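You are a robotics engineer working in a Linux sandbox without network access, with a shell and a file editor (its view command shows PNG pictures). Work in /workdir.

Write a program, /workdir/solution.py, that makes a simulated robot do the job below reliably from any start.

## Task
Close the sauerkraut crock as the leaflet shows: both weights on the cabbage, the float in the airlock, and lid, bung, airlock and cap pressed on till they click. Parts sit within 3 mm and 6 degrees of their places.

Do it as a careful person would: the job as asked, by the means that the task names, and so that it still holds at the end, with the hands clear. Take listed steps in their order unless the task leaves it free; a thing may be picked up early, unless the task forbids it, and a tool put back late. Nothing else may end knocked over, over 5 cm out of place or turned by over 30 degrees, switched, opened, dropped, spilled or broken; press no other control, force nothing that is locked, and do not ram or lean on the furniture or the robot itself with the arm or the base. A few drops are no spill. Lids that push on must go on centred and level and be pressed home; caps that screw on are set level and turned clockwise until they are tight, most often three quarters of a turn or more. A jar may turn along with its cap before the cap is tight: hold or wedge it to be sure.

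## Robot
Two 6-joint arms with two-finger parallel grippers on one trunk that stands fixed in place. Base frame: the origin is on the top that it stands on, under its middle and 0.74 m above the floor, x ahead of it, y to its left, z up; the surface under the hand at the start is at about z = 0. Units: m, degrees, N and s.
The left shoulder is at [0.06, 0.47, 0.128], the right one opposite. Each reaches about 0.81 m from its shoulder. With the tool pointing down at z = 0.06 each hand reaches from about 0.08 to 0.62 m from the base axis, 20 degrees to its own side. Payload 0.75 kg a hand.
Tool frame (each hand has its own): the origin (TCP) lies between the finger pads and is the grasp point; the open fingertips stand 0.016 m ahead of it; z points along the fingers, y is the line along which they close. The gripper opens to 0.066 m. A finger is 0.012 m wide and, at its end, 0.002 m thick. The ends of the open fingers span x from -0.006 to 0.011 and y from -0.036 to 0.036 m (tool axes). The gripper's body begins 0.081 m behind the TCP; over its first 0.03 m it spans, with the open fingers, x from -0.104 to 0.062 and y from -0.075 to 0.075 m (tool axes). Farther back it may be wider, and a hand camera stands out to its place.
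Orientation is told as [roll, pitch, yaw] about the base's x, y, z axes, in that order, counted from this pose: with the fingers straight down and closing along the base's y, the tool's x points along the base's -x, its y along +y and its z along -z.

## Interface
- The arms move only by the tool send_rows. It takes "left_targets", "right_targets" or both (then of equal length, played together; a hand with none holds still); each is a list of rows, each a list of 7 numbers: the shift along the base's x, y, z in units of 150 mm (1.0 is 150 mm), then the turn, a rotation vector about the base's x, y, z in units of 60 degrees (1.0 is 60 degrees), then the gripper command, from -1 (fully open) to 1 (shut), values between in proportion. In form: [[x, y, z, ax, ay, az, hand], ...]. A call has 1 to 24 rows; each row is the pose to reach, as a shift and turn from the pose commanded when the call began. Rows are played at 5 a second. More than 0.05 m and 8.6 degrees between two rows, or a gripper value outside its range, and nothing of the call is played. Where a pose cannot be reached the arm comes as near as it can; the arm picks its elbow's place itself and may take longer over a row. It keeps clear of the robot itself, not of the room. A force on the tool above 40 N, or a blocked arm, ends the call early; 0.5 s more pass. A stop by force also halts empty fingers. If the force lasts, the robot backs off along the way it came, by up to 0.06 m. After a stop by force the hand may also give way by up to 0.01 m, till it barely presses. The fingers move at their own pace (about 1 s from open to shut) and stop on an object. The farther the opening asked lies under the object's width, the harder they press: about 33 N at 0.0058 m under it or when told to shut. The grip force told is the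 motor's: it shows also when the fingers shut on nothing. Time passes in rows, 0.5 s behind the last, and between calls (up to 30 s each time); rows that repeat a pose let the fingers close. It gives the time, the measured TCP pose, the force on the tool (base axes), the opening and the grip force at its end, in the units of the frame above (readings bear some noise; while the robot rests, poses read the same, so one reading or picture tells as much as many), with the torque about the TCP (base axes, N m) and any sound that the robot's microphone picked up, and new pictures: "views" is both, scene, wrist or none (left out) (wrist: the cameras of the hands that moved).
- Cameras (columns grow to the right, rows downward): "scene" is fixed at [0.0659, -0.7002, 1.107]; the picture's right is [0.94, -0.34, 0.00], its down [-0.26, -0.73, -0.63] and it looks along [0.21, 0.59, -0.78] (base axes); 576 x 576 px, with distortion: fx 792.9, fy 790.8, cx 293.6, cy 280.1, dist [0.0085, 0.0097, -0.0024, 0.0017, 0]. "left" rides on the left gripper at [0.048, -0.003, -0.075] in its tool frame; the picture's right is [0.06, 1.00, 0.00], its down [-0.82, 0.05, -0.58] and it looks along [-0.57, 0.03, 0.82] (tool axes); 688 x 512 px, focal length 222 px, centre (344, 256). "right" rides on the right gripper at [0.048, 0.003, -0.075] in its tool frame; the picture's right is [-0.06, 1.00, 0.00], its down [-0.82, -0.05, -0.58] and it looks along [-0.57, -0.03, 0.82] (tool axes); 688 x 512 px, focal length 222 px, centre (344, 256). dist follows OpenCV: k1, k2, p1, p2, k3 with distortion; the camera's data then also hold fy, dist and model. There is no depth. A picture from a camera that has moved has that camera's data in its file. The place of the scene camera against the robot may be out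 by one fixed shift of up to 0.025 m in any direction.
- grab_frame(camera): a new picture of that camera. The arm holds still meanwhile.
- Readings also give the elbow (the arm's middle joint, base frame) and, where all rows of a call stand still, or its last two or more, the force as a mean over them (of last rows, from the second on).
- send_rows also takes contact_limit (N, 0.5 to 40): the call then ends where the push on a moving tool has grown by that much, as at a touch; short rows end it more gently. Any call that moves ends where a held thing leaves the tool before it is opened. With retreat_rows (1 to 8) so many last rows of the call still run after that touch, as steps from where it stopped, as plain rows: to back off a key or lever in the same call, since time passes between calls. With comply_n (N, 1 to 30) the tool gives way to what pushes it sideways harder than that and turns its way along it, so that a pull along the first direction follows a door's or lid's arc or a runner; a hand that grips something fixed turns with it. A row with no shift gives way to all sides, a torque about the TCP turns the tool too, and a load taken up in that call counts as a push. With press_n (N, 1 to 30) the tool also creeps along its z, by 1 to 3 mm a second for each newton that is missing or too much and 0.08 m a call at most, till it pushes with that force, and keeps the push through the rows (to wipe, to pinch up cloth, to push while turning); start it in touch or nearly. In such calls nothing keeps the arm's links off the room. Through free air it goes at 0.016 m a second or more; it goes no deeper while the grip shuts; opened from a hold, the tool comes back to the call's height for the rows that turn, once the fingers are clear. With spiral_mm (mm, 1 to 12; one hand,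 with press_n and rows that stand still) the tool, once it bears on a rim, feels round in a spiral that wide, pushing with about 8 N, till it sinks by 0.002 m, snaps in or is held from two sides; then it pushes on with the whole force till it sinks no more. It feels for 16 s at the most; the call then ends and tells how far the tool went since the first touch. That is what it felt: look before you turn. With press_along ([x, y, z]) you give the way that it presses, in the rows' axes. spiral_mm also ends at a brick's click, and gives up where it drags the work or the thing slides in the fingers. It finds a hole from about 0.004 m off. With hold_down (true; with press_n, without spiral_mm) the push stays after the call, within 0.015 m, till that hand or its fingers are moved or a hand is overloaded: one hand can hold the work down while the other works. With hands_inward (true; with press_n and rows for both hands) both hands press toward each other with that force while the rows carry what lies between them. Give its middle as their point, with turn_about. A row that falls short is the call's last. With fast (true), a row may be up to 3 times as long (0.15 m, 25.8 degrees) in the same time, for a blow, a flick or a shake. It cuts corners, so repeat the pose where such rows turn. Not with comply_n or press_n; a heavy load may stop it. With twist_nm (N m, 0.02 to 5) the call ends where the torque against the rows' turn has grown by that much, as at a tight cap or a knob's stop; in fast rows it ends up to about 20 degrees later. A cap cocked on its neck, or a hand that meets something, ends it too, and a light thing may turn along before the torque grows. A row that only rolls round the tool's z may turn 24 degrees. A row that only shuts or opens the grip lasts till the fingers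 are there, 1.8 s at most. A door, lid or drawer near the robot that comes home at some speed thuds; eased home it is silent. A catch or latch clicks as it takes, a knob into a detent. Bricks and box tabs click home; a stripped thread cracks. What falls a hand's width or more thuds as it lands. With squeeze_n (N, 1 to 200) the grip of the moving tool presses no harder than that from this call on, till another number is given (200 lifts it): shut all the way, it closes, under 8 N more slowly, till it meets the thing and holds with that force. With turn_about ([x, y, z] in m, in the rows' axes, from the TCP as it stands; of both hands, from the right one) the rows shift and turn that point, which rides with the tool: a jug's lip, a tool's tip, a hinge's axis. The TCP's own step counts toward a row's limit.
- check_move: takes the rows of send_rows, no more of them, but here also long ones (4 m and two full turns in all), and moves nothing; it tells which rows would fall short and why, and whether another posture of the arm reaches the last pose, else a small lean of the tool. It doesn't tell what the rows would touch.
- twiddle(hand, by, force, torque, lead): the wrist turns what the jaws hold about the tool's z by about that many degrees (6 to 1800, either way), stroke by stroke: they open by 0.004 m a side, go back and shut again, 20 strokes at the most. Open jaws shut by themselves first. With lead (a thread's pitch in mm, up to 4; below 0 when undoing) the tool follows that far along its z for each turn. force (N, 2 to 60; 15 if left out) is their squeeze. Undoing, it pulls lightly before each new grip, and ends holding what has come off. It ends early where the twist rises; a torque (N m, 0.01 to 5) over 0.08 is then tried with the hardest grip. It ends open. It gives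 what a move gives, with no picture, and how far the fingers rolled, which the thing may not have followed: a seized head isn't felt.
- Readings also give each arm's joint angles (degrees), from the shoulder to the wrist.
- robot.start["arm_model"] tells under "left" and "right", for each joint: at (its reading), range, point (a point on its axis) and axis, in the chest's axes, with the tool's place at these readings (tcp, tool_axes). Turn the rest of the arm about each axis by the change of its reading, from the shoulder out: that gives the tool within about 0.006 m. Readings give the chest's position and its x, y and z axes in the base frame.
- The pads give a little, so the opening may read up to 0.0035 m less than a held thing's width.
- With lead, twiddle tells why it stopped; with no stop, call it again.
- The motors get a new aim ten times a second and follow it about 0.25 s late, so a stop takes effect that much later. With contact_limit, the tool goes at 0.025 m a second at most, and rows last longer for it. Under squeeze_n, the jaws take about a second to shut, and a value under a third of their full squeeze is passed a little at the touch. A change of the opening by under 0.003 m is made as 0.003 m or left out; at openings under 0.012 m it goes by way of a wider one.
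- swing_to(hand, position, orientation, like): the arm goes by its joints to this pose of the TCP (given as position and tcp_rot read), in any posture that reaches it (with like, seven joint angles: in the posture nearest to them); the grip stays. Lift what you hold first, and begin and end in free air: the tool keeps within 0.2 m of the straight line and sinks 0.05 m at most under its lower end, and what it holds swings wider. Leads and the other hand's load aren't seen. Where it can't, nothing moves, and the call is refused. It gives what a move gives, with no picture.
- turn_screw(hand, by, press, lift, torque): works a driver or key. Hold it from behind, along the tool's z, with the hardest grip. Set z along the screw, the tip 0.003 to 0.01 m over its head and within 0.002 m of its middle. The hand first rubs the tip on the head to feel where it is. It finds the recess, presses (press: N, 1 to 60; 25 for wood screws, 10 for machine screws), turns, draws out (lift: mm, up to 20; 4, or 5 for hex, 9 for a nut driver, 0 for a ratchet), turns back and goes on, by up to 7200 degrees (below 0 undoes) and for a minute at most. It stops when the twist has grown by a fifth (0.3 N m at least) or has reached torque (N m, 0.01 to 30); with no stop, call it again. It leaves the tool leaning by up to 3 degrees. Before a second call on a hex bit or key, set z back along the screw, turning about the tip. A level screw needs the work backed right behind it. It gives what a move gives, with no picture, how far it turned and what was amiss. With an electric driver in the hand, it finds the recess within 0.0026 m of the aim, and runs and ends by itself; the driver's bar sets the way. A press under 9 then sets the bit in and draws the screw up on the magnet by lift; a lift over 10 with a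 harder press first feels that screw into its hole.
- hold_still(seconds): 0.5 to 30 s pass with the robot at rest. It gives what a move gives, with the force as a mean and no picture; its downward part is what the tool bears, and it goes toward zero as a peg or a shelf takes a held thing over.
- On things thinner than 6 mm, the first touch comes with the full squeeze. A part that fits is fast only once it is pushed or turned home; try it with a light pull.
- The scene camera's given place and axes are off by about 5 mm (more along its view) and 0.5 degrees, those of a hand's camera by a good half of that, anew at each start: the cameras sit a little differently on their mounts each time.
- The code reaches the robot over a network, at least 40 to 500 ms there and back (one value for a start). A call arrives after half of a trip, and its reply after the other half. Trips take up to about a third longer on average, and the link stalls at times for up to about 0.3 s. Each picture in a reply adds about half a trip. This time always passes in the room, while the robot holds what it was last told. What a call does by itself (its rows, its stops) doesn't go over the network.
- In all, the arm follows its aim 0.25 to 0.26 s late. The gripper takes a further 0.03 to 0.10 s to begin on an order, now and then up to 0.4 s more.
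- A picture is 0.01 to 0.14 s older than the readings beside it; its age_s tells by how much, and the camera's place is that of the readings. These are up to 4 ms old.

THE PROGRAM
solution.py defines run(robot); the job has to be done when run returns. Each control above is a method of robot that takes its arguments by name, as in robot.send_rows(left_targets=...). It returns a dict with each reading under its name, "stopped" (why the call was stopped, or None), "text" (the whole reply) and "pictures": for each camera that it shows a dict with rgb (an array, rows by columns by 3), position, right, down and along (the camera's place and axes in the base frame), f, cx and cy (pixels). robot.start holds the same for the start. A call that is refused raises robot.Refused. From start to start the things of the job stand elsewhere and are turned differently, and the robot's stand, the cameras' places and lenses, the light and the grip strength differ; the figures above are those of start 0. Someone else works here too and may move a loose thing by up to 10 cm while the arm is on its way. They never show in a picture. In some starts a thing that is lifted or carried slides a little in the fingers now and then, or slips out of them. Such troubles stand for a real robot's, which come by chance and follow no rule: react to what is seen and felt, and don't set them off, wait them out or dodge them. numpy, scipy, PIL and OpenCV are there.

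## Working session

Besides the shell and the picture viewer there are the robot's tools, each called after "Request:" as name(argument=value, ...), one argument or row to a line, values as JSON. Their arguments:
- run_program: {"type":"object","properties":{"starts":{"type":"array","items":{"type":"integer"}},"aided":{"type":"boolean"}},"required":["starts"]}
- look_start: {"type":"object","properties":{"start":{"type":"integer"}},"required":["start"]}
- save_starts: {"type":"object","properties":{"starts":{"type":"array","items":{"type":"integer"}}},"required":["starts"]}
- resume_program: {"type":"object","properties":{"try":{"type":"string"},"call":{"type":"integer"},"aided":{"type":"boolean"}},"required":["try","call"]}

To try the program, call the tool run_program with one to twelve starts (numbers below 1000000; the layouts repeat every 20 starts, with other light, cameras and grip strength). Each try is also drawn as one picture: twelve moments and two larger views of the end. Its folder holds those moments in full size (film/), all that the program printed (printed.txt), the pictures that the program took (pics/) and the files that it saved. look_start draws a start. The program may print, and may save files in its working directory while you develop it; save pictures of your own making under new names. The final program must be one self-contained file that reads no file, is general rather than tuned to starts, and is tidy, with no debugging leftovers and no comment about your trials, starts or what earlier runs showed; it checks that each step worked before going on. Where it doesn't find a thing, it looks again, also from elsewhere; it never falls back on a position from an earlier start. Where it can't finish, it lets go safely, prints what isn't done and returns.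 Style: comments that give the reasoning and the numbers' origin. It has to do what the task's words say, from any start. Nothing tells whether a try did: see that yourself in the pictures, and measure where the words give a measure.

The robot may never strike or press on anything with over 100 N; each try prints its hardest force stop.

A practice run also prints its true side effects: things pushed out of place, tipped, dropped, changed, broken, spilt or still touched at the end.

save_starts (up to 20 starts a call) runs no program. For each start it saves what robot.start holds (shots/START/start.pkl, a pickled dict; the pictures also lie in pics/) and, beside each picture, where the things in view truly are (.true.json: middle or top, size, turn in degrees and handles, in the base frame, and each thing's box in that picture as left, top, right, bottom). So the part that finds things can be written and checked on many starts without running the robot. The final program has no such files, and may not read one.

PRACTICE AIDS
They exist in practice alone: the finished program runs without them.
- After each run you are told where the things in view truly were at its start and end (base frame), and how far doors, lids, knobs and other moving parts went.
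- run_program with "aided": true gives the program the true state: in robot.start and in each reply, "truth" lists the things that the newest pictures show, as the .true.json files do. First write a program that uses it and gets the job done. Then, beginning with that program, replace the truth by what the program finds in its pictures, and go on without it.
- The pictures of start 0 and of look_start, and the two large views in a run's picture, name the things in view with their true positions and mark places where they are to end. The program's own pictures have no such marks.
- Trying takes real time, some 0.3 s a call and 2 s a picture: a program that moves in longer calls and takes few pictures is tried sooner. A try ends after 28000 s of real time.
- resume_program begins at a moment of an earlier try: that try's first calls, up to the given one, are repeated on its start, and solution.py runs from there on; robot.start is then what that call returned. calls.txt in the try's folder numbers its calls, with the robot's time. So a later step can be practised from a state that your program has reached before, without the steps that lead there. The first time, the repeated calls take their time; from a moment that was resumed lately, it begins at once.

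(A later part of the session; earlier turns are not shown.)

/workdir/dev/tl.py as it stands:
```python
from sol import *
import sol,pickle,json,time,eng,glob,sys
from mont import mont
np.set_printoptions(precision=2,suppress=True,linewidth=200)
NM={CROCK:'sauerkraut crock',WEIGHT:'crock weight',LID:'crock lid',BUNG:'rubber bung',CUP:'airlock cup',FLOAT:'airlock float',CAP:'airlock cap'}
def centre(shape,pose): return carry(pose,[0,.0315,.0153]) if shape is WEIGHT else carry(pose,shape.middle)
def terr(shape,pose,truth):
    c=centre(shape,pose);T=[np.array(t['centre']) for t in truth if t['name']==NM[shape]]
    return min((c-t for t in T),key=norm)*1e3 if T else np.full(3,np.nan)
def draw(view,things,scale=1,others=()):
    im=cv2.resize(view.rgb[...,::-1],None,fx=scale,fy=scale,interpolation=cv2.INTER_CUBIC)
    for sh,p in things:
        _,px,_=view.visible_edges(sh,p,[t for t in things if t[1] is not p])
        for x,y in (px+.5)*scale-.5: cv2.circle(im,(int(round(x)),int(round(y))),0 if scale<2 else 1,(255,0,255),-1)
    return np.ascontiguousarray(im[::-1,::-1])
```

```bash
cd /workdir/dev; awk '/== take airlock/{n++} n>=1' ../runs/014*/printed.txt | cut -c1-230 | head -80
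```

```text
== take airlock right 3.1 lean 38 at [ 431. -353.   18.] to [329.  25. 153.]
[219] t368 look r gap 59.8 | airlock err[-12.4  78.6  -0.7] tilt 90.3/90 sup None
the airlock isn't where it was
   found [221..224] airlock [ 439. -436.   19.] err[-4.2 -3.8 -0.3] tilt 90.1/90
== take airlock right 3.2 lean 38 at [ 439. -436.   19.] to [329.  25. 153.]
[228] t390 look r gap 59.8 | airlock err[-4.3 -3.7 -0. ] tilt 89.8/90 sup 0.93
[230] t392 look r gap 59.8 | airlock err[-4.3 -3.6  0. ] tilt 89.7/90 sup 0.95
   lower -0.8 from [-0.8  0.7 23.2] via [-0.6 -1.  15.3] [-0.1 -0.5  6. ] [ 0.1 -0.  -0.8] ang [-0.4 -0.3 -0.2] F[0.8 0.6 2.4]
[235] t398 look r gap 35.2 | held airlock err[-4.4 -2.3  1.2] tilt 87.3/90 sup 0.93 slid [ 1.6 -0.5  0.1]mm [-0.7 -2.4 -0. ]deg
[237] t401 look r gap 35.2 | held airlock err[-4.1 -2.4  1.2] tilt 87.4/90 sup 0.86 slid [ 0.1  0.1 -0.1]mm [ 0.  0. -0.]deg
[240] t411 look r gap 35.2 | bung err[-0.8 -2.2  0.2] tilt 0.3/0 sup 0.75 | held airlock err[-1.2 -3.   1. ] tilt 2.1/4 sup 0.79 slid [ 0.3 -0.2  0.1]mm [-1.  -0.1  0.2]deg
   lower -0.7 from [ 2.9 -1.1 19.4] via [-0.1 -0.3 17.9] [-0.8  0.3 10.4] [0.2 0.3 2.4] [-0.5  0.2 -0.7] ang [-2.2 -0.1 -0.1] F[-0.2  2.   2.9]
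[245] t416 look r gap 35.2 | bung err[-0.7 -2.2  0.1] tilt 0.1/0 sup 0.78 | held airlock err[-1.2 -2.5  0.5] tilt 1.9/5 sup 0.76 slid [ 0.2  0.3 -0.2]mm [ 0.5 -0.1  0. ]deg
   lower 2.6 from [-0.8  0.4 25.9] via [-0.3  0.4 20.8] [ 0.4  0.6 15.1] [ 0.   0.7 10.3] [0.4 0.5 5.7] [0.3 0.5 3.2] [0.5 0.7 2.6] ang [-1.1 -1.   0.2] F[-0.3  0.4  6.9]
     press [-0.1 -0.1 -0.5]mm [ 0.1 -0.   0. ]deg F[ 0.6  1.9 14.4] gap 35.2
     press [-0.1 -0.  -0.7]mm [0.2 0.2 0. ]deg F[ 0.7  1.4 15.6] gap 35.2
     press [-0.2 -0.1 -0.8]mm [0.  0.1 0.1]deg F[ 1.4  2.6 20.9] gap 35.2
  [255] send_rows: None ['heard: snap']
     press [-0.5 -1.9 -1.9]mm [-0.3  0.5  0. ]deg F[-2.  -3.6 26.5] gap 35.2
     press [-0.5 -2.  -1.7]mm [-0.3  0.4  0. ]deg F[-3.7 -5.7  9.7] gap 35.2
   glide miss [  0.    3.4 -11.9]mm [-0.8  0.9  0.2]deg F[-0.6  0.1 -3.2]
[260] t437 look r gap 60.3 | airlock err[-0.9 -3.   0.4] tilt 0.2/0 sup 0.9
   sits airlock True [-0.1 -0.7  0.6]mm [-0.  -0.2 60. ]deg
neither hand can take the float to its place
neither hand can take the float to its place
neither hand can take the float to its place
neither hand can take the float to its place
neither hand can take the float to its place
neither hand can take the float to its place
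neither hand can take the float to its place
neither hand can take the float to its place
Traceback (most recent call last):
  File "solution.py", line 1642, in run
    try: _run(R);print('END cpu',round(time.process_time()))
         ~~~~^^^
  File "solution.py", line 1533, in run
    Job(robot).work()
    ~~~~~~~~~~~~~~~^^
  File "solution.py", line 1527, in work
    raise Setback(f"the {STEPS[done - 1].shape.name} wouldn't go in")
<run_path>.Setback: the float wouldn't go in
```

```bash
cd /workdir/dev; ls ../runs; awk '/== take airlock/{n++} n<1' ../runs/014*/printed.txt | grep -E "take|sits|snap|found|isn|survey|caught|glide" | cut -c1-200; python3 ov.py 014 230,235,245,260 4 1.5 215 130 475 440
```

```text
002_start14
003_start13
004_start4
005_start4
006_start4
007_start4
008_start4
009_start4
010_start4
011_start4
012_start4
013_start4
014_start4
survey cpu 11 85.5
== take weight left 1.1 lean 10 at [253. 348.   7.] to [330.  25.  98.]
   sits weight False [ 2.  -0.8 -0.2]mm [  3.2  -6.5 -59.2]deg
== take weight left 1.3 lean 10 at [343. 221.   8.] to [330.  25.  98.]
   glide miss [ -1.1  -0.  -10.3]mm [ 0.5  1.1 -0.4]deg F[ 0.2  0.3 -5.8]
   sits weight False [ 1.9 -0.7  1.1]mm [  2.8  -4.7 -59.9]deg
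   sits weight True [-0.2  1.  -1.6]mm [ -1.2   0.8 119.8]deg
   sits weight False [ 1.9 -0.7  1.1]mm [  2.8  -4.7 -59.9]deg
== take weight left 3.2 lean 13 at [354.  37. 109.] to [330.  25.  98.]
   sits weight False [ 1.7 -0.5  0.9]mm [  3.4  -5.2 -59.7]deg
== take weight left 4.2 lean 14 at [353.  38. 109.] to [330.  25.  98.]
   glide miss [-0.7 -0.9 -7.9]mm [0.8 0.7 0.1]deg F[-2.4  2.  -6.1]
   sits weight True [ 0.5  0.5 -1.2]mm [ -1.1   0.5 -60.3]deg
== take lid right 1.0 lean 20 at [ 234. -206.   18.] to [329.  25. 127.]
  [176] send_rows: None ['heard: snap']
   sits lid True [-0.4  0.2  0.2]mm [ 0.  -0.1  0. ]deg
== take bung right 2.8 lean 23 at [173.  -3.  13.] to [329.  25. 149.]
   glide miss [-1.  -4.5 -9.5]mm [-1.3  0.6 -0.8]deg F[-0.1  1.3 -4.7]
   glide miss [ 2.   3.9 -7.6]mm [-0.7 -0.1  0.2]deg F[ 5.4 12.   2.6]
  [210] send_rows: None ['heard: snap']
   sits bung True [-0.2 -0.1  0. ]mm [ -0.1   0.6 -10. ]deg
```

View /workdir/tmp/m.png

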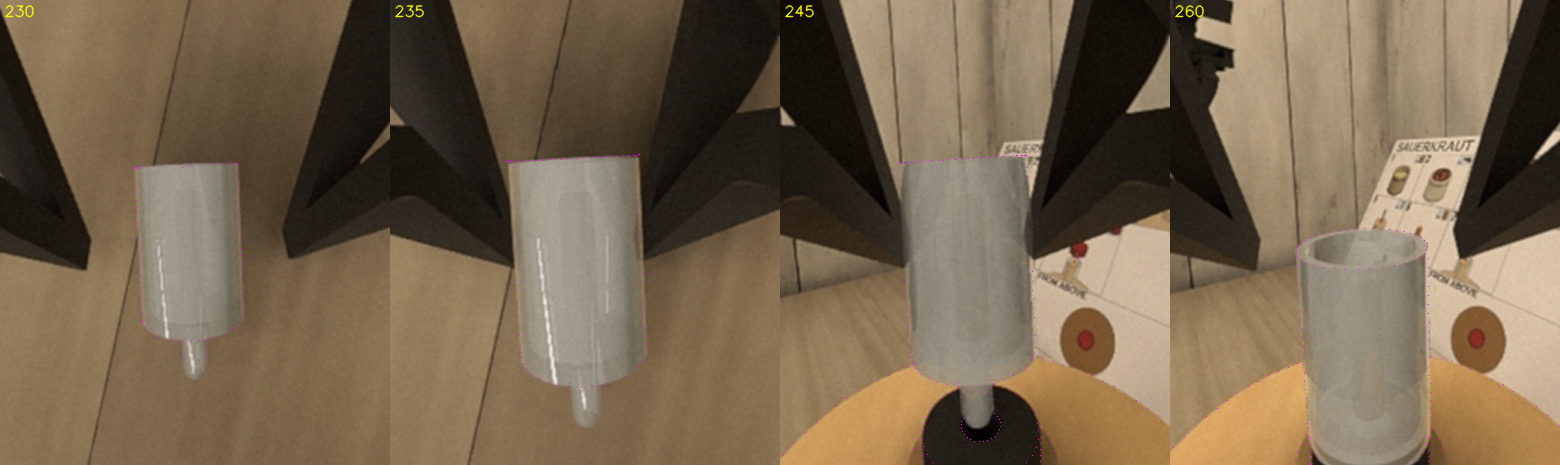

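```bash
cd /workdir/dev; ls; wc -l src/*; cat build.sh; cat src/10_geometry.py src/20_shapes.py
```

```text
build.sh
c1.py
c2.py
c3.py
d1.py
d2.py
d3.py
d4.py
e1.py
e2.py
eng.py
f1.py
f2.py
h1.py
k1.py
k2.py
k3.py
k4.py
k5.py
k6.py
k7.py
k8.py
kin.py
kin0.py
mont.py
ov.py
p1.py
plot.py
replay.py
rp2.py
s1.py
s2.py
sol.py
src
t1.py
t2.py
t3.py
tl.py
w_e3.py
w_e4.py
w_log.py
xlib.py
xlib2.py
z1.py
z2.py
  198 src/10_geometry.py
  163 src/20_shapes.py
  254 src/30_vision.py
  253 src/40_world.py
  156 src/50_arm.py
  154 src/60_plan.py
  355 src/70_job.py
 1533 total
#!/bin/bash
cd /workdir/dev; cat src/*.py > sol.py
if [ "$1" = final ]; then cp sol.py ../solution.py; elif [ -n "$1" ]; then cat sol.py "$@" > ../solution.py; fi
import copy
import itertools
from collections import namedtuple

import cv2
import numpy as np
from scipy import ndimage
from scipy.spatial.transform import Rotation

# ---------------------------------------------------------------------------
# Poses: 4x4 matrices, in metres and radians.  Most helpers take whole arrays.
# ---------------------------------------------------------------------------
MM = 0.001
DEG = np.pi / 180
X, Y, Z = np.eye(3)
inv = np.linalg.inv
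norm = np.linalg.norm


def shift(offset):
    offset = np.asarray(offset, float)
    pose = np.broadcast_to(np.eye(4), offset.shape[:-1] + (4, 4)).copy()
    pose[..., :3, 3] = offset
    return pose


def turn(axis, angle):
    """Rotation about the x, y or z axis (0, 1, 2)."""
    angle = np.asarray(angle, float)
    pose = shift(np.zeros(angle.shape + (3,)))
    i, j = (axis + 1) % 3, (axis + 2) % 3
    pose[..., i, i] = pose[..., j, j] = np.cos(angle)
    pose[..., j, i] = np.sin(angle)
    pose[..., i, j] = -np.sin(angle)
    return pose


def from_twist(twist):
    """Pose from six numbers: a shift and a rotation vector."""
    pose = shift(twist[..., :3])
    pose[..., :3, :3] = Rotation.from_rotvec(twist[..., 3:]).as_matrix()
    return pose


def to_twist(pose):
    return np.concatenate([pose[..., :3, 3], Rotation.from_matrix(pose[..., :3, :3]).as_rotvec()], -1)


def between(start, end):
    """Shift and turn from one pose to another, both along the base's axes."""
    step = shift(end[..., :3, 3] - start[..., :3, 3])
    step[..., :3, :3] = end[..., :3, :3] @ np.swapaxes(start[..., :3, :3], -1, -2)
    return to_twist(step)


def nudged(pose, twist):
    """The pose shifted and turned about its own origin, along the base's axes."""
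    result = shift(pose[..., :3, 3] + twist[..., :3])
    result[..., :3, :3] = Rotation.from_rotvec(twist[..., 3:]).as_matrix() @ pose[..., :3, :3]
    return result


def carry(pose, points):
    return np.asarray(points) @ np.swapaxes(pose[..., :3, :3], -1, -2) + (
        pose[..., None, :3, 3] if pose.ndim > 2 else pose[:3, 3])


def raised(pose, height):
    return shift(Z * height) @ pose


def axes_pose(axes, position):
    """Pose from rounded axes (columns), made square again."""
    u, _, vt = np.linalg.svd(axes)
    pose = shift(position)
    pose[:3, :3] = u @ vt
    return pose


def lean_of(pose):
    """Angle between a pose's z axis and the vertical."""
    return np.arccos(np.clip(pose[..., 2, 2], -1, 1))


def wrapped(angle):
    return (angle + np.pi) % (2 * np.pi) - np.pi


# ---------------------------------------------------------------------------
# The arms.  Link lengths are those of robot.start["arm_model"] turned back to
# zero readings, where the arm points straight up.  Here q holds the six moving
# joints, with signs chosen so that both arms obey the same formulas.
# ---------------------------------------------------------------------------
SIDES = ("left", "right")
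SHOULDER = {"left": np.array([0.06, 0.47, 0.128]), "right": np.array([0.06, -0.47, 0.128])}
UPPER_ARM = np.array([0.0595, 0.0, 0.3])
FOREARM = 0.3
HAND_LENGTH = 0.1998
FULL_REACH = norm(UPPER_ARM) + FOREARM
# The joint ranges less a few degrees for sag and zero errors; the wrist's pitch
# also stays off 0, where the two roll joints line up.
Q_LOW = np.array([-168, -60, 5, -168, 14, -168]) * DEG
Q_HIGH = np.array([168, 68, 170, 168, 122, 168]) * DEG
TOOL_DOWN = turn(1, np.pi)
# The hand cameras in the tool frame, as the interface gives them (right, down, along).
CAMERA_MOUNT = {
    "left": axes_pose([[0.0601, -0.8166, -0.574], [0.9982, 0.0492, 0.0345], [0, -0.575, 0.8181]],
                      [0.0476, -0.0029, -0.0751]),
    "right": axes_pose([[-0.0601, -0.8166, -0.574], [0.9982, -0.0492, -0.0345], [0, -0.575, 0.8181]],
                       [0.0476, 0.0029, -0.0751])}


def links(side, q):
    """The frame after each of the six joints."""
    q = np.moveaxis(np.asarray(q), -1, 0)
    frames = [shift(SHOULDER[side]) @ turn(2, q[0])]
    frames.append(frames[-1] @ turn(1, q[1]))
    frames.append(frames[-1] @ shift(UPPER_ARM) @ turn(1, q[2]))
    frames.append(frames[-1] @ shift(Z * FOREARM) @ turn(2, q[3]))
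    frames.append(frames[-1] @ turn(1, q[4]))
    frames.append(frames[-1] @ turn(2, q[5]))
    return frames


def forward(side, q):
    return links(side, q)[-1] @ shift(Z * HAND_LENGTH)


def jacobian(side, q, point):
    """Shift of a point on the hand, and the hand's turn, for each joint (..., 6, 6)."""
    columns = []
    for frame, k in zip(links(side, q), (2, 1, 1, 2, 1, 2)):
        axis = frame[..., :3, k]
        columns.append(np.concatenate([np.cross(axis, point - frame[..., :3, 3]), axis], -1))
    return np.stack(columns, -1)


def inverse(side, tool, longest=FULL_REACH):
    """Elbow-up joint angles for tool poses, and how far the wrist is from the shoulder.

    Where that is more than the longest span allowed, the wrist stops short."""
    wrist = tool[..., :3, 3] - HAND_LENGTH * tool[..., :3, 2] - SHOULDER[side]
    span = norm(wrist, axis=-1)
    upper, bend, used = norm(UPPER_ARM), np.arctan2(UPPER_ARM[0], UPPER_ARM[2]), np.minimum(span, longest)
    at_shoulder = np.arccos(np.clip((upper**2 + used**2 - FOREARM**2) / (2 * upper * used), -1, 1))
    at_elbow = np.arccos(np.clip((upper**2 + FOREARM**2 - used**2) / (2 * upper * FOREARM), -1, 1))
    waist = np.arctan2(wrist[..., 1], wrist[..., 0])
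    shoulder = np.arccos(wrist[..., 2] / span) - at_shoulder - bend
    elbow = np.pi - at_elbow + bend
    rest = turn(1, -shoulder - elbow) @ turn(2, -waist) @ tool
    return np.stack([waist, shoulder, elbow, np.arctan2(rest[..., 1, 2], rest[..., 0, 2]), lean_of(rest),
                     np.arctan2(rest[..., 2, 1], -rest[..., 2, 0])], -1), span


def aimed(position, heading, lean):
    """Tool pose with level jaws; it leans towards the heading, with the camera on the low side."""
    return shift(position) @ turn(2, heading) @ turn(1, -np.asarray(lean)) @ TOOL_DOWN


# The fingers, measured in the hand cameras' pictures.  Their ends are 11 mm wide
# and toe in, so they bear on a thing just behind the tips, a little off the TCP.
FINGER_TIP = 0.0162
FINGER_MIDDLE = np.array([0.0037, -0.001, 0.0])
OPEN_GAP = 0.066


def on_fingers(points, gap):
    """Points given as (x, outwards from the pad, z, ...), placed on both fingers."""
    both = []
    for sign in (-1, 1):
        placed = np.array(points, float)
        placed[:, 1] = sign * (placed[:, 1] + gap / 2) + FINGER_MIDDLE[1]
        both.append(placed)
    return both


def hand_balls(gap):
    """Balls (x, y, z, radius) that fill the hand, in the tool frame; the first four are the tips."""
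    tips = on_fingers([(0.0005, 0.002, 0.0137, 0.0025), (0.007, 0.002, 0.0137, 0.0025)], gap)
    fingers = on_fingers([(-0.002, 0.005, 0.002, 0.005), (0.008, 0.005, 0.002, 0.005),
                          (-0.005, 0.009, -0.014, 0.008), (0.009, 0.009, -0.014, 0.008),
                          (-0.01, 0.014, -0.035, 0.011), (0.013, 0.014, -0.035, 0.011),
                          (-0.016, 0.017, -0.06, 0.015), (0.018, 0.017, -0.06, 0.015)], gap)
    rail = [(x, y, -0.097, 0.021) for x in (-0.015, 0.015) for y in (-0.06, -0.03, 0, 0.03, 0.06)]
    cameras = [(0.053, 0, -0.089, 0.014), (-0.052, 0, -0.13, 0.018)]
    cameras += [(-0.084, y, -0.122, 0.025) for y in (-0.008, 0.008)]
    wrist = [(0, 0, -0.135, 0.032), (0, 0, -0.17, 0.036), (0, 0, -0.205, 0.042)]
    return np.vstack(tips + fingers + [rail, cameras, wrist])


def arm_balls(side, q, gap):
    """Centres and radii of the balls that fill the hand, the forearm and the elbow."""
    frames = links(side, q)
    hand = hand_balls(gap)
    forearm = np.outer(np.linspace(0, 0.25, 6), Z)
    centres = [carry(frames[-1] @ shift(Z * HAND_LENGTH), hand[:, :3]), carry(frames[2], forearm),
               carry(frames[1], [[0, 0, 0.29], [0, 0, 0.2]])]
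    return np.concatenate(centres, -2), np.r_[hand[:, 3], 0.055, 0.04, 0.03, 0.03, 0.035, 0.04, 0.05, 0.035]


# ---------------------------------------------------------------------------
# The parts.  All sizes are in mm, measured by fitting these models to
# hand-camera pictures.  A part's frame has z up as it sits on the crock, with
# the origin under its axis.
# ---------------------------------------------------------------------------
def arc(radius, height, start=0.0, end=2 * np.pi):
    """Points along a level circle, and the step from each to the next."""
    count = int((end - start) / (2 * np.pi) * (24 + 900 * radius))
    step = (end - start) / count
    angle = start + (np.arange(count) + 0.5) * step
    points = np.c_[radius * np.cos(angle), radius * np.sin(angle), np.full(count, height)]
    return points, np.cross(Z, points) * step


def segment(start, end):
    """Points about 3 mm apart along a line, and the step from each to the next."""
    start, end = np.asarray(start, float), np.asarray(end, float)
    count = 2 + int(norm(end - start) / (3 * MM))
    step = (end - start) / count
    return start + (np.arange(count)[:, None] + 0.5) * step, np.tile(step, (count, 1))


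def joined(curves):
    return tuple(np.vstack(each) for each in zip(*curves))


def box_distance(*beyond):
    """Signed distance to a box, from how far a point lies beyond it along each axis."""
    outside = np.sqrt(sum(np.maximum(each, 0) ** 2 for each in beyond))
    return outside + np.minimum(np.maximum.reduce(beyond), 0)


class Turned:
    """A round part, made of tubes (inner radius, outer radius, bottom, top).

    rings are its circular edges (radius, height), barrels the walls whose
    outline shows (radius, bottom, top)."""
    round = True

    def __init__(self, name, colour, tubes, rings, barrels):
        self.name, self.colour = name, colour
        self.tubes = np.array(tubes, float) * MM
        self.rings = [arc(radius * MM, height * MM) for radius, height in rings]
        self.barrels = np.array(barrels, float) * MM
        self.pieces = [np.vstack([arc(outer, low)[0], arc(outer, high)[0]]) for _, outer, low, high in self.tubes]
        self.radius, self.height = self.tubes[:, 1].max(), self.tubes[:, 3].max()
        self.middle = Z * self.height / 2

    def edges(self, eye):
        curves = list(self.rings)
        for radius, low, high in self.barrels:
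            spread = np.arccos(min(1.0, radius / max(norm(eye[:2]), MM)))
            for angle in np.arctan2(eye[1], eye[0]) + np.array([-spread, spread]):
                foot = radius * np.array([np.cos(angle), np.sin(angle), 0])
                curves.append(segment(foot + Z * low, foot + Z * high))
        return joined(curves)

    def distance(self, points):
        r, z = np.hypot(points[..., 0], points[..., 1]), points[..., 2]
        return np.minimum.reduce([
            box_distance(np.maximum(r - outer, inner - r) if inner else r - outer, np.maximum(z - high, low - z))
            for inner, outer, low, high in self.tubes])


class HalfDisc:
    """A weight: half a disc on the +y side of its frame, with a bar along x to hold it by."""
    name, colour, round = "weight", "clay", False
    radius, flat, thickness, taper, height = 61.8 * MM, 1.5 * MM, 15 * MM, 1.2 * MM, 31 * MM
    bar_length, bar_width, bar_y = 46 * MM, 12 * MM, 26.3 * MM
    middle = np.array([0, bar_y, thickness / 2])

    def __init__(self):
        curves = []
        for inset, height in ((self.taper, 0), (0, self.thickness)):
            radius, flat = self.radius - inset, self.flat + inset
            cut = np.arcsin(flat / radius)
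            curves += [arc(radius, height, cut, np.pi - cut), segment([-radius, flat, height], [radius, flat, height])]
        self.points, self.steps = joined(curves)
        bar = itertools.product(np.array([-0.5, 0.5]) * self.bar_length,
                                np.array([-0.5, 0.5]) * self.bar_width + self.bar_y, (self.thickness, self.height))
        self.pieces = [self.points, np.array(list(bar))]

    def edges(self, eye):
        """The disc's outline only: soft shadows blur the bar's edges and those between two faces."""
        outwards = np.cross(self.steps, Z) / norm(self.steps, axis=1, keepdims=True) - Z * self.taper / self.thickness
        wall_shows = ((eye - self.points) * outwards).sum(1) > 0
        face_shows = (eye[2] > self.points[:, 2]) == (self.points[:, 2] > 0)
        return self.points[wall_shows != face_shows], self.steps[wall_shows != face_shows]

    def distance(self, points):
        x, y, z = np.moveaxis(points, -1, 0)
        inset = self.taper * np.clip(1 - z / self.thickness, 0, 1)
        disc = box_distance(np.hypot(x, y) - self.radius + inset, self.flat + inset - y, np.maximum(z - self.thickness, -z))
        bar = box_distance(abs(x) - self.bar_length / 2, abs(y - self.bar_y) - self.bar_width / 2,
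                           np.maximum(z - self.height, -z))
        return np.minimum(disc, bar)


class Fingers:
    """The straight edges of the open fingers, in the tool frame."""
    round = False
    LINES = [(-0.0027, 0.0003, 0.012), (-0.02, 0.0051, -0.035),
             (0.0098, 0.0022, 0.012), (0.0153, 0.0143, -0.015),
             (-0.001, 0.0, FINGER_TIP), (0.0085, 0.0, FINGER_TIP)]

    def __init__(self, gap):
        self.curves = joined([segment(*ends) for finger in on_fingers(self.LINES, gap)
                              for ends in finger.reshape(-1, 2, 3)])

    def edges(self, eye):
        return self.curves


RIM, CABBAGE = 135 * MM, 98 * MM
CROCK = Turned("crock", "green", tubes=[(64, 78, 124.6, 135), (64, 74, 8, 130), (0, 74, 8, 98), (0, 71, 0, 20)],
               rings=[(78, 135.1), (63.9, 135.1), (78, 124.6), (64, 98), (74.1, 112.8), (74.1, 108.2), (74.1, 8)],
               barrels=[(74.1, 25, 100)])
WEIGHT = HalfDisc()
LID = Turned("lid", "wood", tubes=[(14, 78, 8, 20), (14, 23, 10, 36), (14, 63, 0, 18)],
             rings=[(78, 20.1), (78, 8), (23, 36), (14, 36.1), (23, 20.1)], barrels=[(23, 22, 35)])
BUNG = Turned("bung", "black", tubes=[(6, 18, 14, 26), (6, 12.5, 0, 24)],
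              rings=[(17.5, 25.8), (17.9, 14.2), (6, 26), (12.2, 0.3)], barrels=[(17.9, 15, 25)])
CUP = Turned("airlock", "pale", tubes=[(15.7, 18.5, 22, 77), (0, 18.5, 22, 25), (0, 4.7, 0, 24)],
             rings=[(18.3, 77), (18.3, 22), (3.2, 0.2)], barrels=[(18.3, 24, 75), (4.7, 5, 20)])
FLOAT = Turned("float", "amber", tubes=[(0, 11.4, 0, 36)],
               rings=[(11.3, 35.2), (11.3, 0.3)], barrels=[(11.4, 2, 34)])
CAP = Turned("cap", "red", tubes=[(0, 21.8, 0, 16)],
             rings=[(21.7, 15.2), (21.8, 0.4)], barrels=[(21.8, 2, 14)])
LOOSE = (WEIGHT, LID, BUNG, CUP, FLOAT, CAP)


def resting(shape, tipped):
    """The part on the table, its middle over the origin, tipped about y by this angle."""
    pose = turn(1, tipped) @ shift(-shape.middle)
    return raised(pose, -carry(pose, np.vstack(shape.pieces))[:, 2].min())


# How each part can lie.  The first way is the usual one; the others follow a fall.
UPRIGHT, LYING, UPSIDE_DOWN = 0.0, np.pi / 2, np.pi
RESTS = {shape: [resting(shape, angle) for angle in angles] for shape, angles in {
    CROCK: [UPRIGHT], WEIGHT: [UPRIGHT], LID: [UPRIGHT], BUNG: [UPRIGHT, UPSIDE_DOWN, LYING],
    CUP: [LYING, UPSIDE_DOWN], FLOAT: [UPRIGHT, LYING], CAP: [UPRIGHT]}.items()}


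def lies(pose):
    return abs(pose[2, 2]) < 0.7


def upturned(pose):
    return pose[2, 2] < -0.7


def yaw_of(pose):
    """The way that a lying part's axis points, or else its x axis."""
    return np.arctan2(*pose[1::-1, 2 if lies(pose) else 0])


def levelled(shape, pose, floor=0.0):
    """The pose set right by the way of resting on a level floor that it is nearest to."""
    rest = min(RESTS[shape], key=lambda rest: abs(lean_of(rest) - lean_of(pose)))
    return shift(np.r_[carry(pose, shape.middle)[:2], floor]) @ turn(2, yaw_of(pose) - yaw_of(rest)) @ rest
```

```bash
cd /workdir/dev; cat src/30_vision.py
```

```text
# ---------------------------------------------------------------------------
# Seeing.  Colour proposes a part; its model's edges, fitted to the picture,
# tell whether it is one and where it is, to a fraction of a pixel.
# ---------------------------------------------------------------------------
# Colours as ranges of log(R/G), log(G/B) and log brightness, each less the
# table's, which takes out the camera's colour cast and exposure.
COLOURS = {"table": ((-0.04, 0.045), (-0.055, 0.06), (-0.75, 0.45)),
           "green": ((-0.25, -0.055), (0.0, 0.5), (-0.7, 1)),
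           "wood": ((0.055, 0.17), (0.07, 0.45), (-0.6, 1)),
           "clay": ((0.17, 0.46), (-0.05, 0.42), (-1.6, 0.3)),
           "amber": ((0.05, 0.5), (0.5, 4), (-1.5, 1)),
           "red": ((0.42, 3), (-0.5, 0.45), (-2, 0.5)),
           "black": ((-0.3, 0.1), (-0.5, 0.1), (-4, -0.62)),
           "pale": ((-0.4, -0.04), (-0.6, -0.07), (-0.45, 1.5))}
# The outline of a finger and its carriage, as (x, outwards from the pad, z).
FINGER_HULL = [(-0.002, 0, 0.0165), (0.0098, 0, 0.0165), (0.0155, 0.0145, -0.015), (-0.029, 0.007, -0.06),
               (0.031, 0.006, -0.057), (0.031, 0.027, -0.055), (-0.025, 0.007, -0.082), (-0.025, 0.03, -0.082),
               (0.02, 0.007, -0.074), (0.02, 0.03, -0.074)]

# pose is the best guess; unbiased is what the picture alone says, as sure as its
# information matrix; support is the share of the edge points in sight (seen) that fit.
Fit = namedtuple("Fit", "pose unbiased information support seen")


class View:
    """One picture of a hand camera.  pose is the camera's, by the latest calibration."""

    def __init__(self, side, picture, gap):
        self.side, self.gap = side, gap
        self.rgb = np.asarray(picture["rgb"])
        self.focal = picture["f"]
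        self.centre = np.array([picture["cx"], picture["cy"]]) - 0.5
        self.size = np.array(self.rgb.shape[1::-1])
        self.pose = axes_pose(np.array([picture[key] for key in ("right", "down", "along")]).T, picture["position"])
        self.read_tool = self.pose @ inv(CAMERA_MOUNT[side])
        self.q = inverse(side, self.read_tool)[0]
        self.tool = self.read_tool
        self.image = self.rgb.astype(np.float32)
        self.tint = np.zeros(3, np.float32)
        logs = np.log(cv2.GaussianBlur(self.image, (0, 0), 1.0) + 4)
        self.shades = np.dstack([logs[..., 0] - logs[..., 1], logs[..., 1] - logs[..., 2], logs.mean(2)])
        self.masked = np.zeros(self.rgb.shape[:2], bool)
        self.carried = []  # (shape, pose) of what the hands hold

    def mask_robot(self, centres, radii):
        """Leave out this hand's fingers, and the balls that fill the other arm."""
        mask = self.silhouette(on_fingers(FINGER_HULL, self.gap), self.tool).astype(np.uint8)
        mask[-50:] = 1  # the rail that the fingers run on
        for pixel, depth, radius in zip(*self.project(centres), radii):
            if depth > 1.5 * radius and norm(pixel - self.centre) < 600:
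                cv2.circle(mask, pixel.astype(int), int(1.3 * self.focal * radius / depth), 1, -1)
        self.masked = cv2.dilate(mask, np.ones((7, 7))) > 0

    def project(self, points, pose=np.eye(4)):
        """Pixels and depths of points given in the frame at this pose."""
        local = carry(inv(self.pose) @ pose, points)
        return local[..., :2] / np.maximum(local[..., 2:], 2 * MM) * self.focal + self.centre, local[..., 2]

    def rays(self, pixels):
        flat = (np.asarray(pixels, float) - self.centre) / self.focal
        return np.concatenate([flat, np.ones(flat.shape[:-1] + (1,))], -1) @ self.pose[:3, :3].T

    def on_level(self, pixels, height):
        """Where the rays through these pixels meet a level plane (far off, if they don't)."""
        rays = self.rays(pixels)
        return self.pose[:3, 3] + rays * ((height - self.pose[2, 3]) / np.minimum(rays[..., 2:], -0.02))

    def sample(self, layer, pixels, outside):
        """Values of a picture-sized array at these pixels."""
        index = np.rint(pixels).astype(int)
        inside = ((index >= 3) & (index < self.size - 3)).all(-1)
        index = np.clip(index, 0, self.size - 1)
        return np.where(inside, layer[index[..., 1], index[..., 0]], outside)

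    def coloured(self, colour):
        low, high = np.array(COLOURS[colour]).T + self.tint
        return (cv2.inRange(self.shades, low, high) > 0) & ~self.masked

    def silhouette(self, pieces, pose):
        mask = np.zeros(self.rgb.shape[:2], np.uint8)
        for piece in pieces:
            pixels, depth = self.project(piece, pose)
            if (depth > 0).sum() > 2:
                corners = np.rint(np.clip(pixels[depth > 0], -4000, 4000) * 8).astype(np.int32)
                cv2.fillConvexPoly(mask, cv2.convexHull(corners), 1, shift=3)
        return mask > 0

    def hidden(self, points, things):
        """Which of these points lie behind one of the things, given as (shape, pose)."""
        rays = self.pose[:3, 3] - points
        length = norm(rays, axis=1, keepdims=True)
        steps = np.r_[np.arange(0.7, 10, 1.0), np.arange(10, 330, 3.0)] * MM
        samples = points[:, None] + (rays / length)[:, None] * np.minimum(steps, length)[..., None]
        hidden = np.zeros(len(points), bool)
        for shape, pose in things:
            local = carry(inv(pose), samples)
            near = (abs(local - shape.middle) < max(shape.radius, shape.height / 2) + 2 * MM).all(-1)
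            hidden[np.nonzero(near)[0][shape.distance(local[near]) < -0.35 * MM]] = True
        return hidden

    def visible_edges(self, shape, pose, others):
        """Model points in sight, their pixels and their steps along the edge in pixels."""
        points, steps = shape.edges(carry(inv(pose), self.pose[:3, 3]))
        pixels, depth = self.project(points, pose)
        keep = (depth > 0.02) & ~self.sample(self.masked, pixels, True)
        if others is not None:
            keep[keep] = ~self.hidden(carry(pose, points[keep]), [(shape, pose), *others])
        along = self.project(points + steps * 0.01, pose)[0] - pixels
        return points[keep], pixels[keep], along[keep] * 100

    def profiles(self, pixels, tangents, reach):
        """Offsets across each edge, half a pixel apart, and the colour contrast at each."""
        normals = tangents[:, ::-1] * [-1, 1]
        offsets = np.arange(-reach - 3, reach + 3.1, 0.5)
        total = 0
        for along in (-1, 0, 1):
            at = (pixels + along * tangents)[:, None] + offsets[:, None] * normals[:, None]
            total = total + cv2.remap(self.image, at.astype(np.float32), None, cv2.INTER_LINEAR,
                                      borderMode=cv2.BORDER_REPLICATE)
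        return offsets, norm(ndimage.gaussian_filter1d(total / 3, 1.2, axis=1, order=1), axis=2) * 2

    def nearest_edges(self, pixels, tangents, reach):
        """Offset to the best edge across each model point, and whether it stands out of the grain."""
        offsets, contrast = self.profiles(pixels, tangents, reach)
        middle = contrast[:, 1:-1]
        peak = (middle >= contrast[:, 2:]) & (middle > contrast[:, :-2]) & (abs(offsets[1:-1]) <= reach)
        merit = np.minimum(middle, 25) * peak * np.exp(-0.5 * (offsets[1:-1] / (0.6 * reach)) ** 2)
        best, rows = merit.argmax(1) + 1, np.arange(len(pixels))
        before, top, after = (contrast[rows, best + k] for k in (-1, 0, 1))
        vertex = 0.25 * (before - after) / np.minimum(before - 2 * top + after, -1e-6)
        return offsets[best] + np.clip(vertex, -0.5, 0.5), (top > 5) & peak[rows, best - 1]

    def best_slide(self, pixels, tangents, reach):
        """The shift of the whole model that lays it on the most contrast, as offsets across its edges."""
        offsets, contrast = self.profiles(pixels, tangents, reach)
        contrast = ndimage.gaussian_filter1d(np.minimum(contrast, 15), 1.5, axis=1)
        grid = np.arange(-reach, reach + 0.1, 1.0)
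        slides = np.stack(np.meshgrid(grid, grid), -1).reshape(-1, 2)
        slides = slides[norm(slides, axis=1) <= reach]
        across = slides @ (tangents[:, ::-1] * [-1, 1]).T
        merit = contrast[np.arange(len(pixels)), np.rint((across - offsets[0]) * 2).astype(int)].mean(1)
        return across[(merit * (1 - 0.15 * (norm(slides, axis=1) / reach) ** 2)).argmax()]


def belief(pose, frame, shifts, turns):
    """Information matrix, in the part's frame, for these spreads along the axes of another frame."""
    local = inv(frame) @ pose
    change = np.kron(np.eye(2), local[:3, :3])
    change[:3, 3:] = np.cross(local[:3, 3], local[:3, :3].T).T
    return change.T @ np.diag(1 / np.r_[np.ones(3) * shifts, np.ones(3) * turns] ** 2) @ change


VAGUE = belief(np.eye(4), np.eye(4), 0.02, 10 * DEG)


def fit(view, shape, guess, prior, others=(), slide=0):
    """The pose near the guess at which the shape's edges lie on the picture's; None if out of sight.

    slide is how many pixels the guess may be off.  others are the things that may hide the shape."""
    pose = guess
    for reach in ([slide] if slide else []) + [5, 3.5, 2.5, 2]:
        points, pixels, steps = view.visible_edges(shape, pose, others)
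        if len(points) < 12:
            return None
        spacing = norm(steps, axis=1) + 1e-9
        tangents = steps / spacing[:, None]
        if slide:
            offsets, found = view.best_slide(pixels, tangents, int(reach)), np.ones(len(points), bool)
            slide, reach = 0, 1000
        else:
            offsets, found = view.nearest_edges(pixels, tangents, reach)
        normals = tangents[:, ::-1] * [-1, 1]
        targets = pixels + offsets[:, None] * normals
        # An edge is placed to about 0.4 px; points under 3 px apart share that error.
        share = np.minimum(spacing / 3, 1)
        for _ in range(3):
            pixels, depth = view.project(points, pose)
            misses = ((pixels - targets) * normals).sum(1)
            pull = np.c_[normals * view.focal, -(normals * (pixels - view.centre)).sum(1)] / depth[:, None]
            pull = pull @ view.pose[:3, :3].T @ pose[:3, :3]
            rows = np.c_[pull, np.cross(points, pull) * [1, 1, not shape.round]]
            weights = found * share / 0.4**2 / (1 + (misses / (reach / 4)) ** 2)
            information = rows.T @ (rows * weights[:, None])
            gradient = rows.T @ (weights * misses)
            unbiased = pose @ from_twist(-np.linalg.solve(information + VAGUE, gradient))
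            pose = pose @ from_twist(-np.linalg.solve(information + prior,
                                                      gradient + prior @ to_twist(inv(guess) @ pose)))
    return Fit(pose, unbiased, information, np.average(found & (abs(misses) < 1), weights=share), share.sum())


def painted(view, shape, pose):
    """Where a part's own colour should show.  For the crock that is the cabbage seen through its mouth."""
    if shape is CROCK:
        mouth, cabbage = (view.silhouette([arc(64 * MM, height)[0]], pose) for height in (RIM, CABBAGE))
        return mouth & cabbage & ~view.masked
    return view.silhouette(shape.pieces, pose) & ~view.masked


def stem_evidence(view, pose):
    """Pale points less other points where the airlock's stem would stick out, if it lay at this pose."""
    pixels = view.project(np.outer(np.arange(4, 19) * MM, Z), pose)[0]
    covered = cv2.dilate(view.silhouette(CUP.pieces[:1], pose).astype(np.uint8), np.ones((5, 5))) > 0
    free = ~view.sample(covered | view.masked, pixels, True)
    return (2 * view.sample(view.coloured(CUP.colour), pixels, False) - 1)[free].sum()


def overlap(first, second):
    return np.count_nonzero(first & second) / max(np.count_nonzero(first | second), 1)


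def on_table(points):
    """Within the arms' reach and ahead of the robot."""
    return (points[..., 0] > -0.02) & (points[..., 0] < 0.85) & (abs(points[..., 1]) < 0.66)


def detect(view, shape, rests, others, slack):
    """The parts of this shape that the picture shows, as (merit, Fit), the best first.

    slack is how far the camera may be from its calibrated pose, as (shift, turn)."""
    mask = view.coloured(shape.colour)
    if shape is CROCK:
        mask |= view.coloured(WEIGHT.colour)  # the weights may cover the cabbage
    mask = cv2.morphologyEx(mask.astype(np.uint8), cv2.MORPH_CLOSE, np.ones((3, 3)))
    count, labels, stats, centroids = cv2.connectedComponentsWithStats(mask)
    finds = []
    for label in np.flatnonzero(stats[1:, cv2.CC_STAT_AREA] > 50) + 1:
        blob = ndimage.binary_fill_holes(labels == label) if shape in (LID, CUP, BUNG) else labels == label
        tries = []
        for rest in rests:
            height = (RIM + CABBAGE) / 2 if shape is CROCK else carry(rest, shape.middle)[2]
            place = view.on_level(centroids[label], height) * [1, 1, 0]
            if not on_table(place) or norm(place - view.pose[:3, 3]) > 0.62:
                continue
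            if not 0.3 < blob.sum() / max(painted(view, shape, shift(place) @ rest).sum(), 1) < 2:
                continue
            yaws = [0] if shape.round and abs(rest[2, 2]) > 0.99 else np.arange(0, 360, 12) * DEG
            poses = shift(place) @ turn(2, yaws) @ rest
            merits = np.array([overlap(blob, painted(view, shape, pose)) for pose in poses])
            # The best turn and its opposite: an outline hardly tells them apart.
            tries += [poses[(merits.argmax() + k) % len(yaws)] for k in {0, len(yaws) // 2}
                      if merits.max() > 0.4]
        results = []
        for guess in tries:
            prior = belief(guess, shift(carry(guess, shape.middle)), (0.03, 0.03, slack[0]), (slack[1], slack[1], 0.3))
            result = fit(view, shape, guess, prior, others, slide=4 + 0.2 * np.sqrt(blob.sum()))
            if result and result.seen > 12:
                match = overlap(blob, painted(view, shape, result.pose))
                if match > 0.62 and result.support > 0.5:
                    results.append((match + result.support, result))
        if results:
            finds.append(max(results, key=lambda each: each[0]))
    return sorted(finds, key=lambda each: -each[0])
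```

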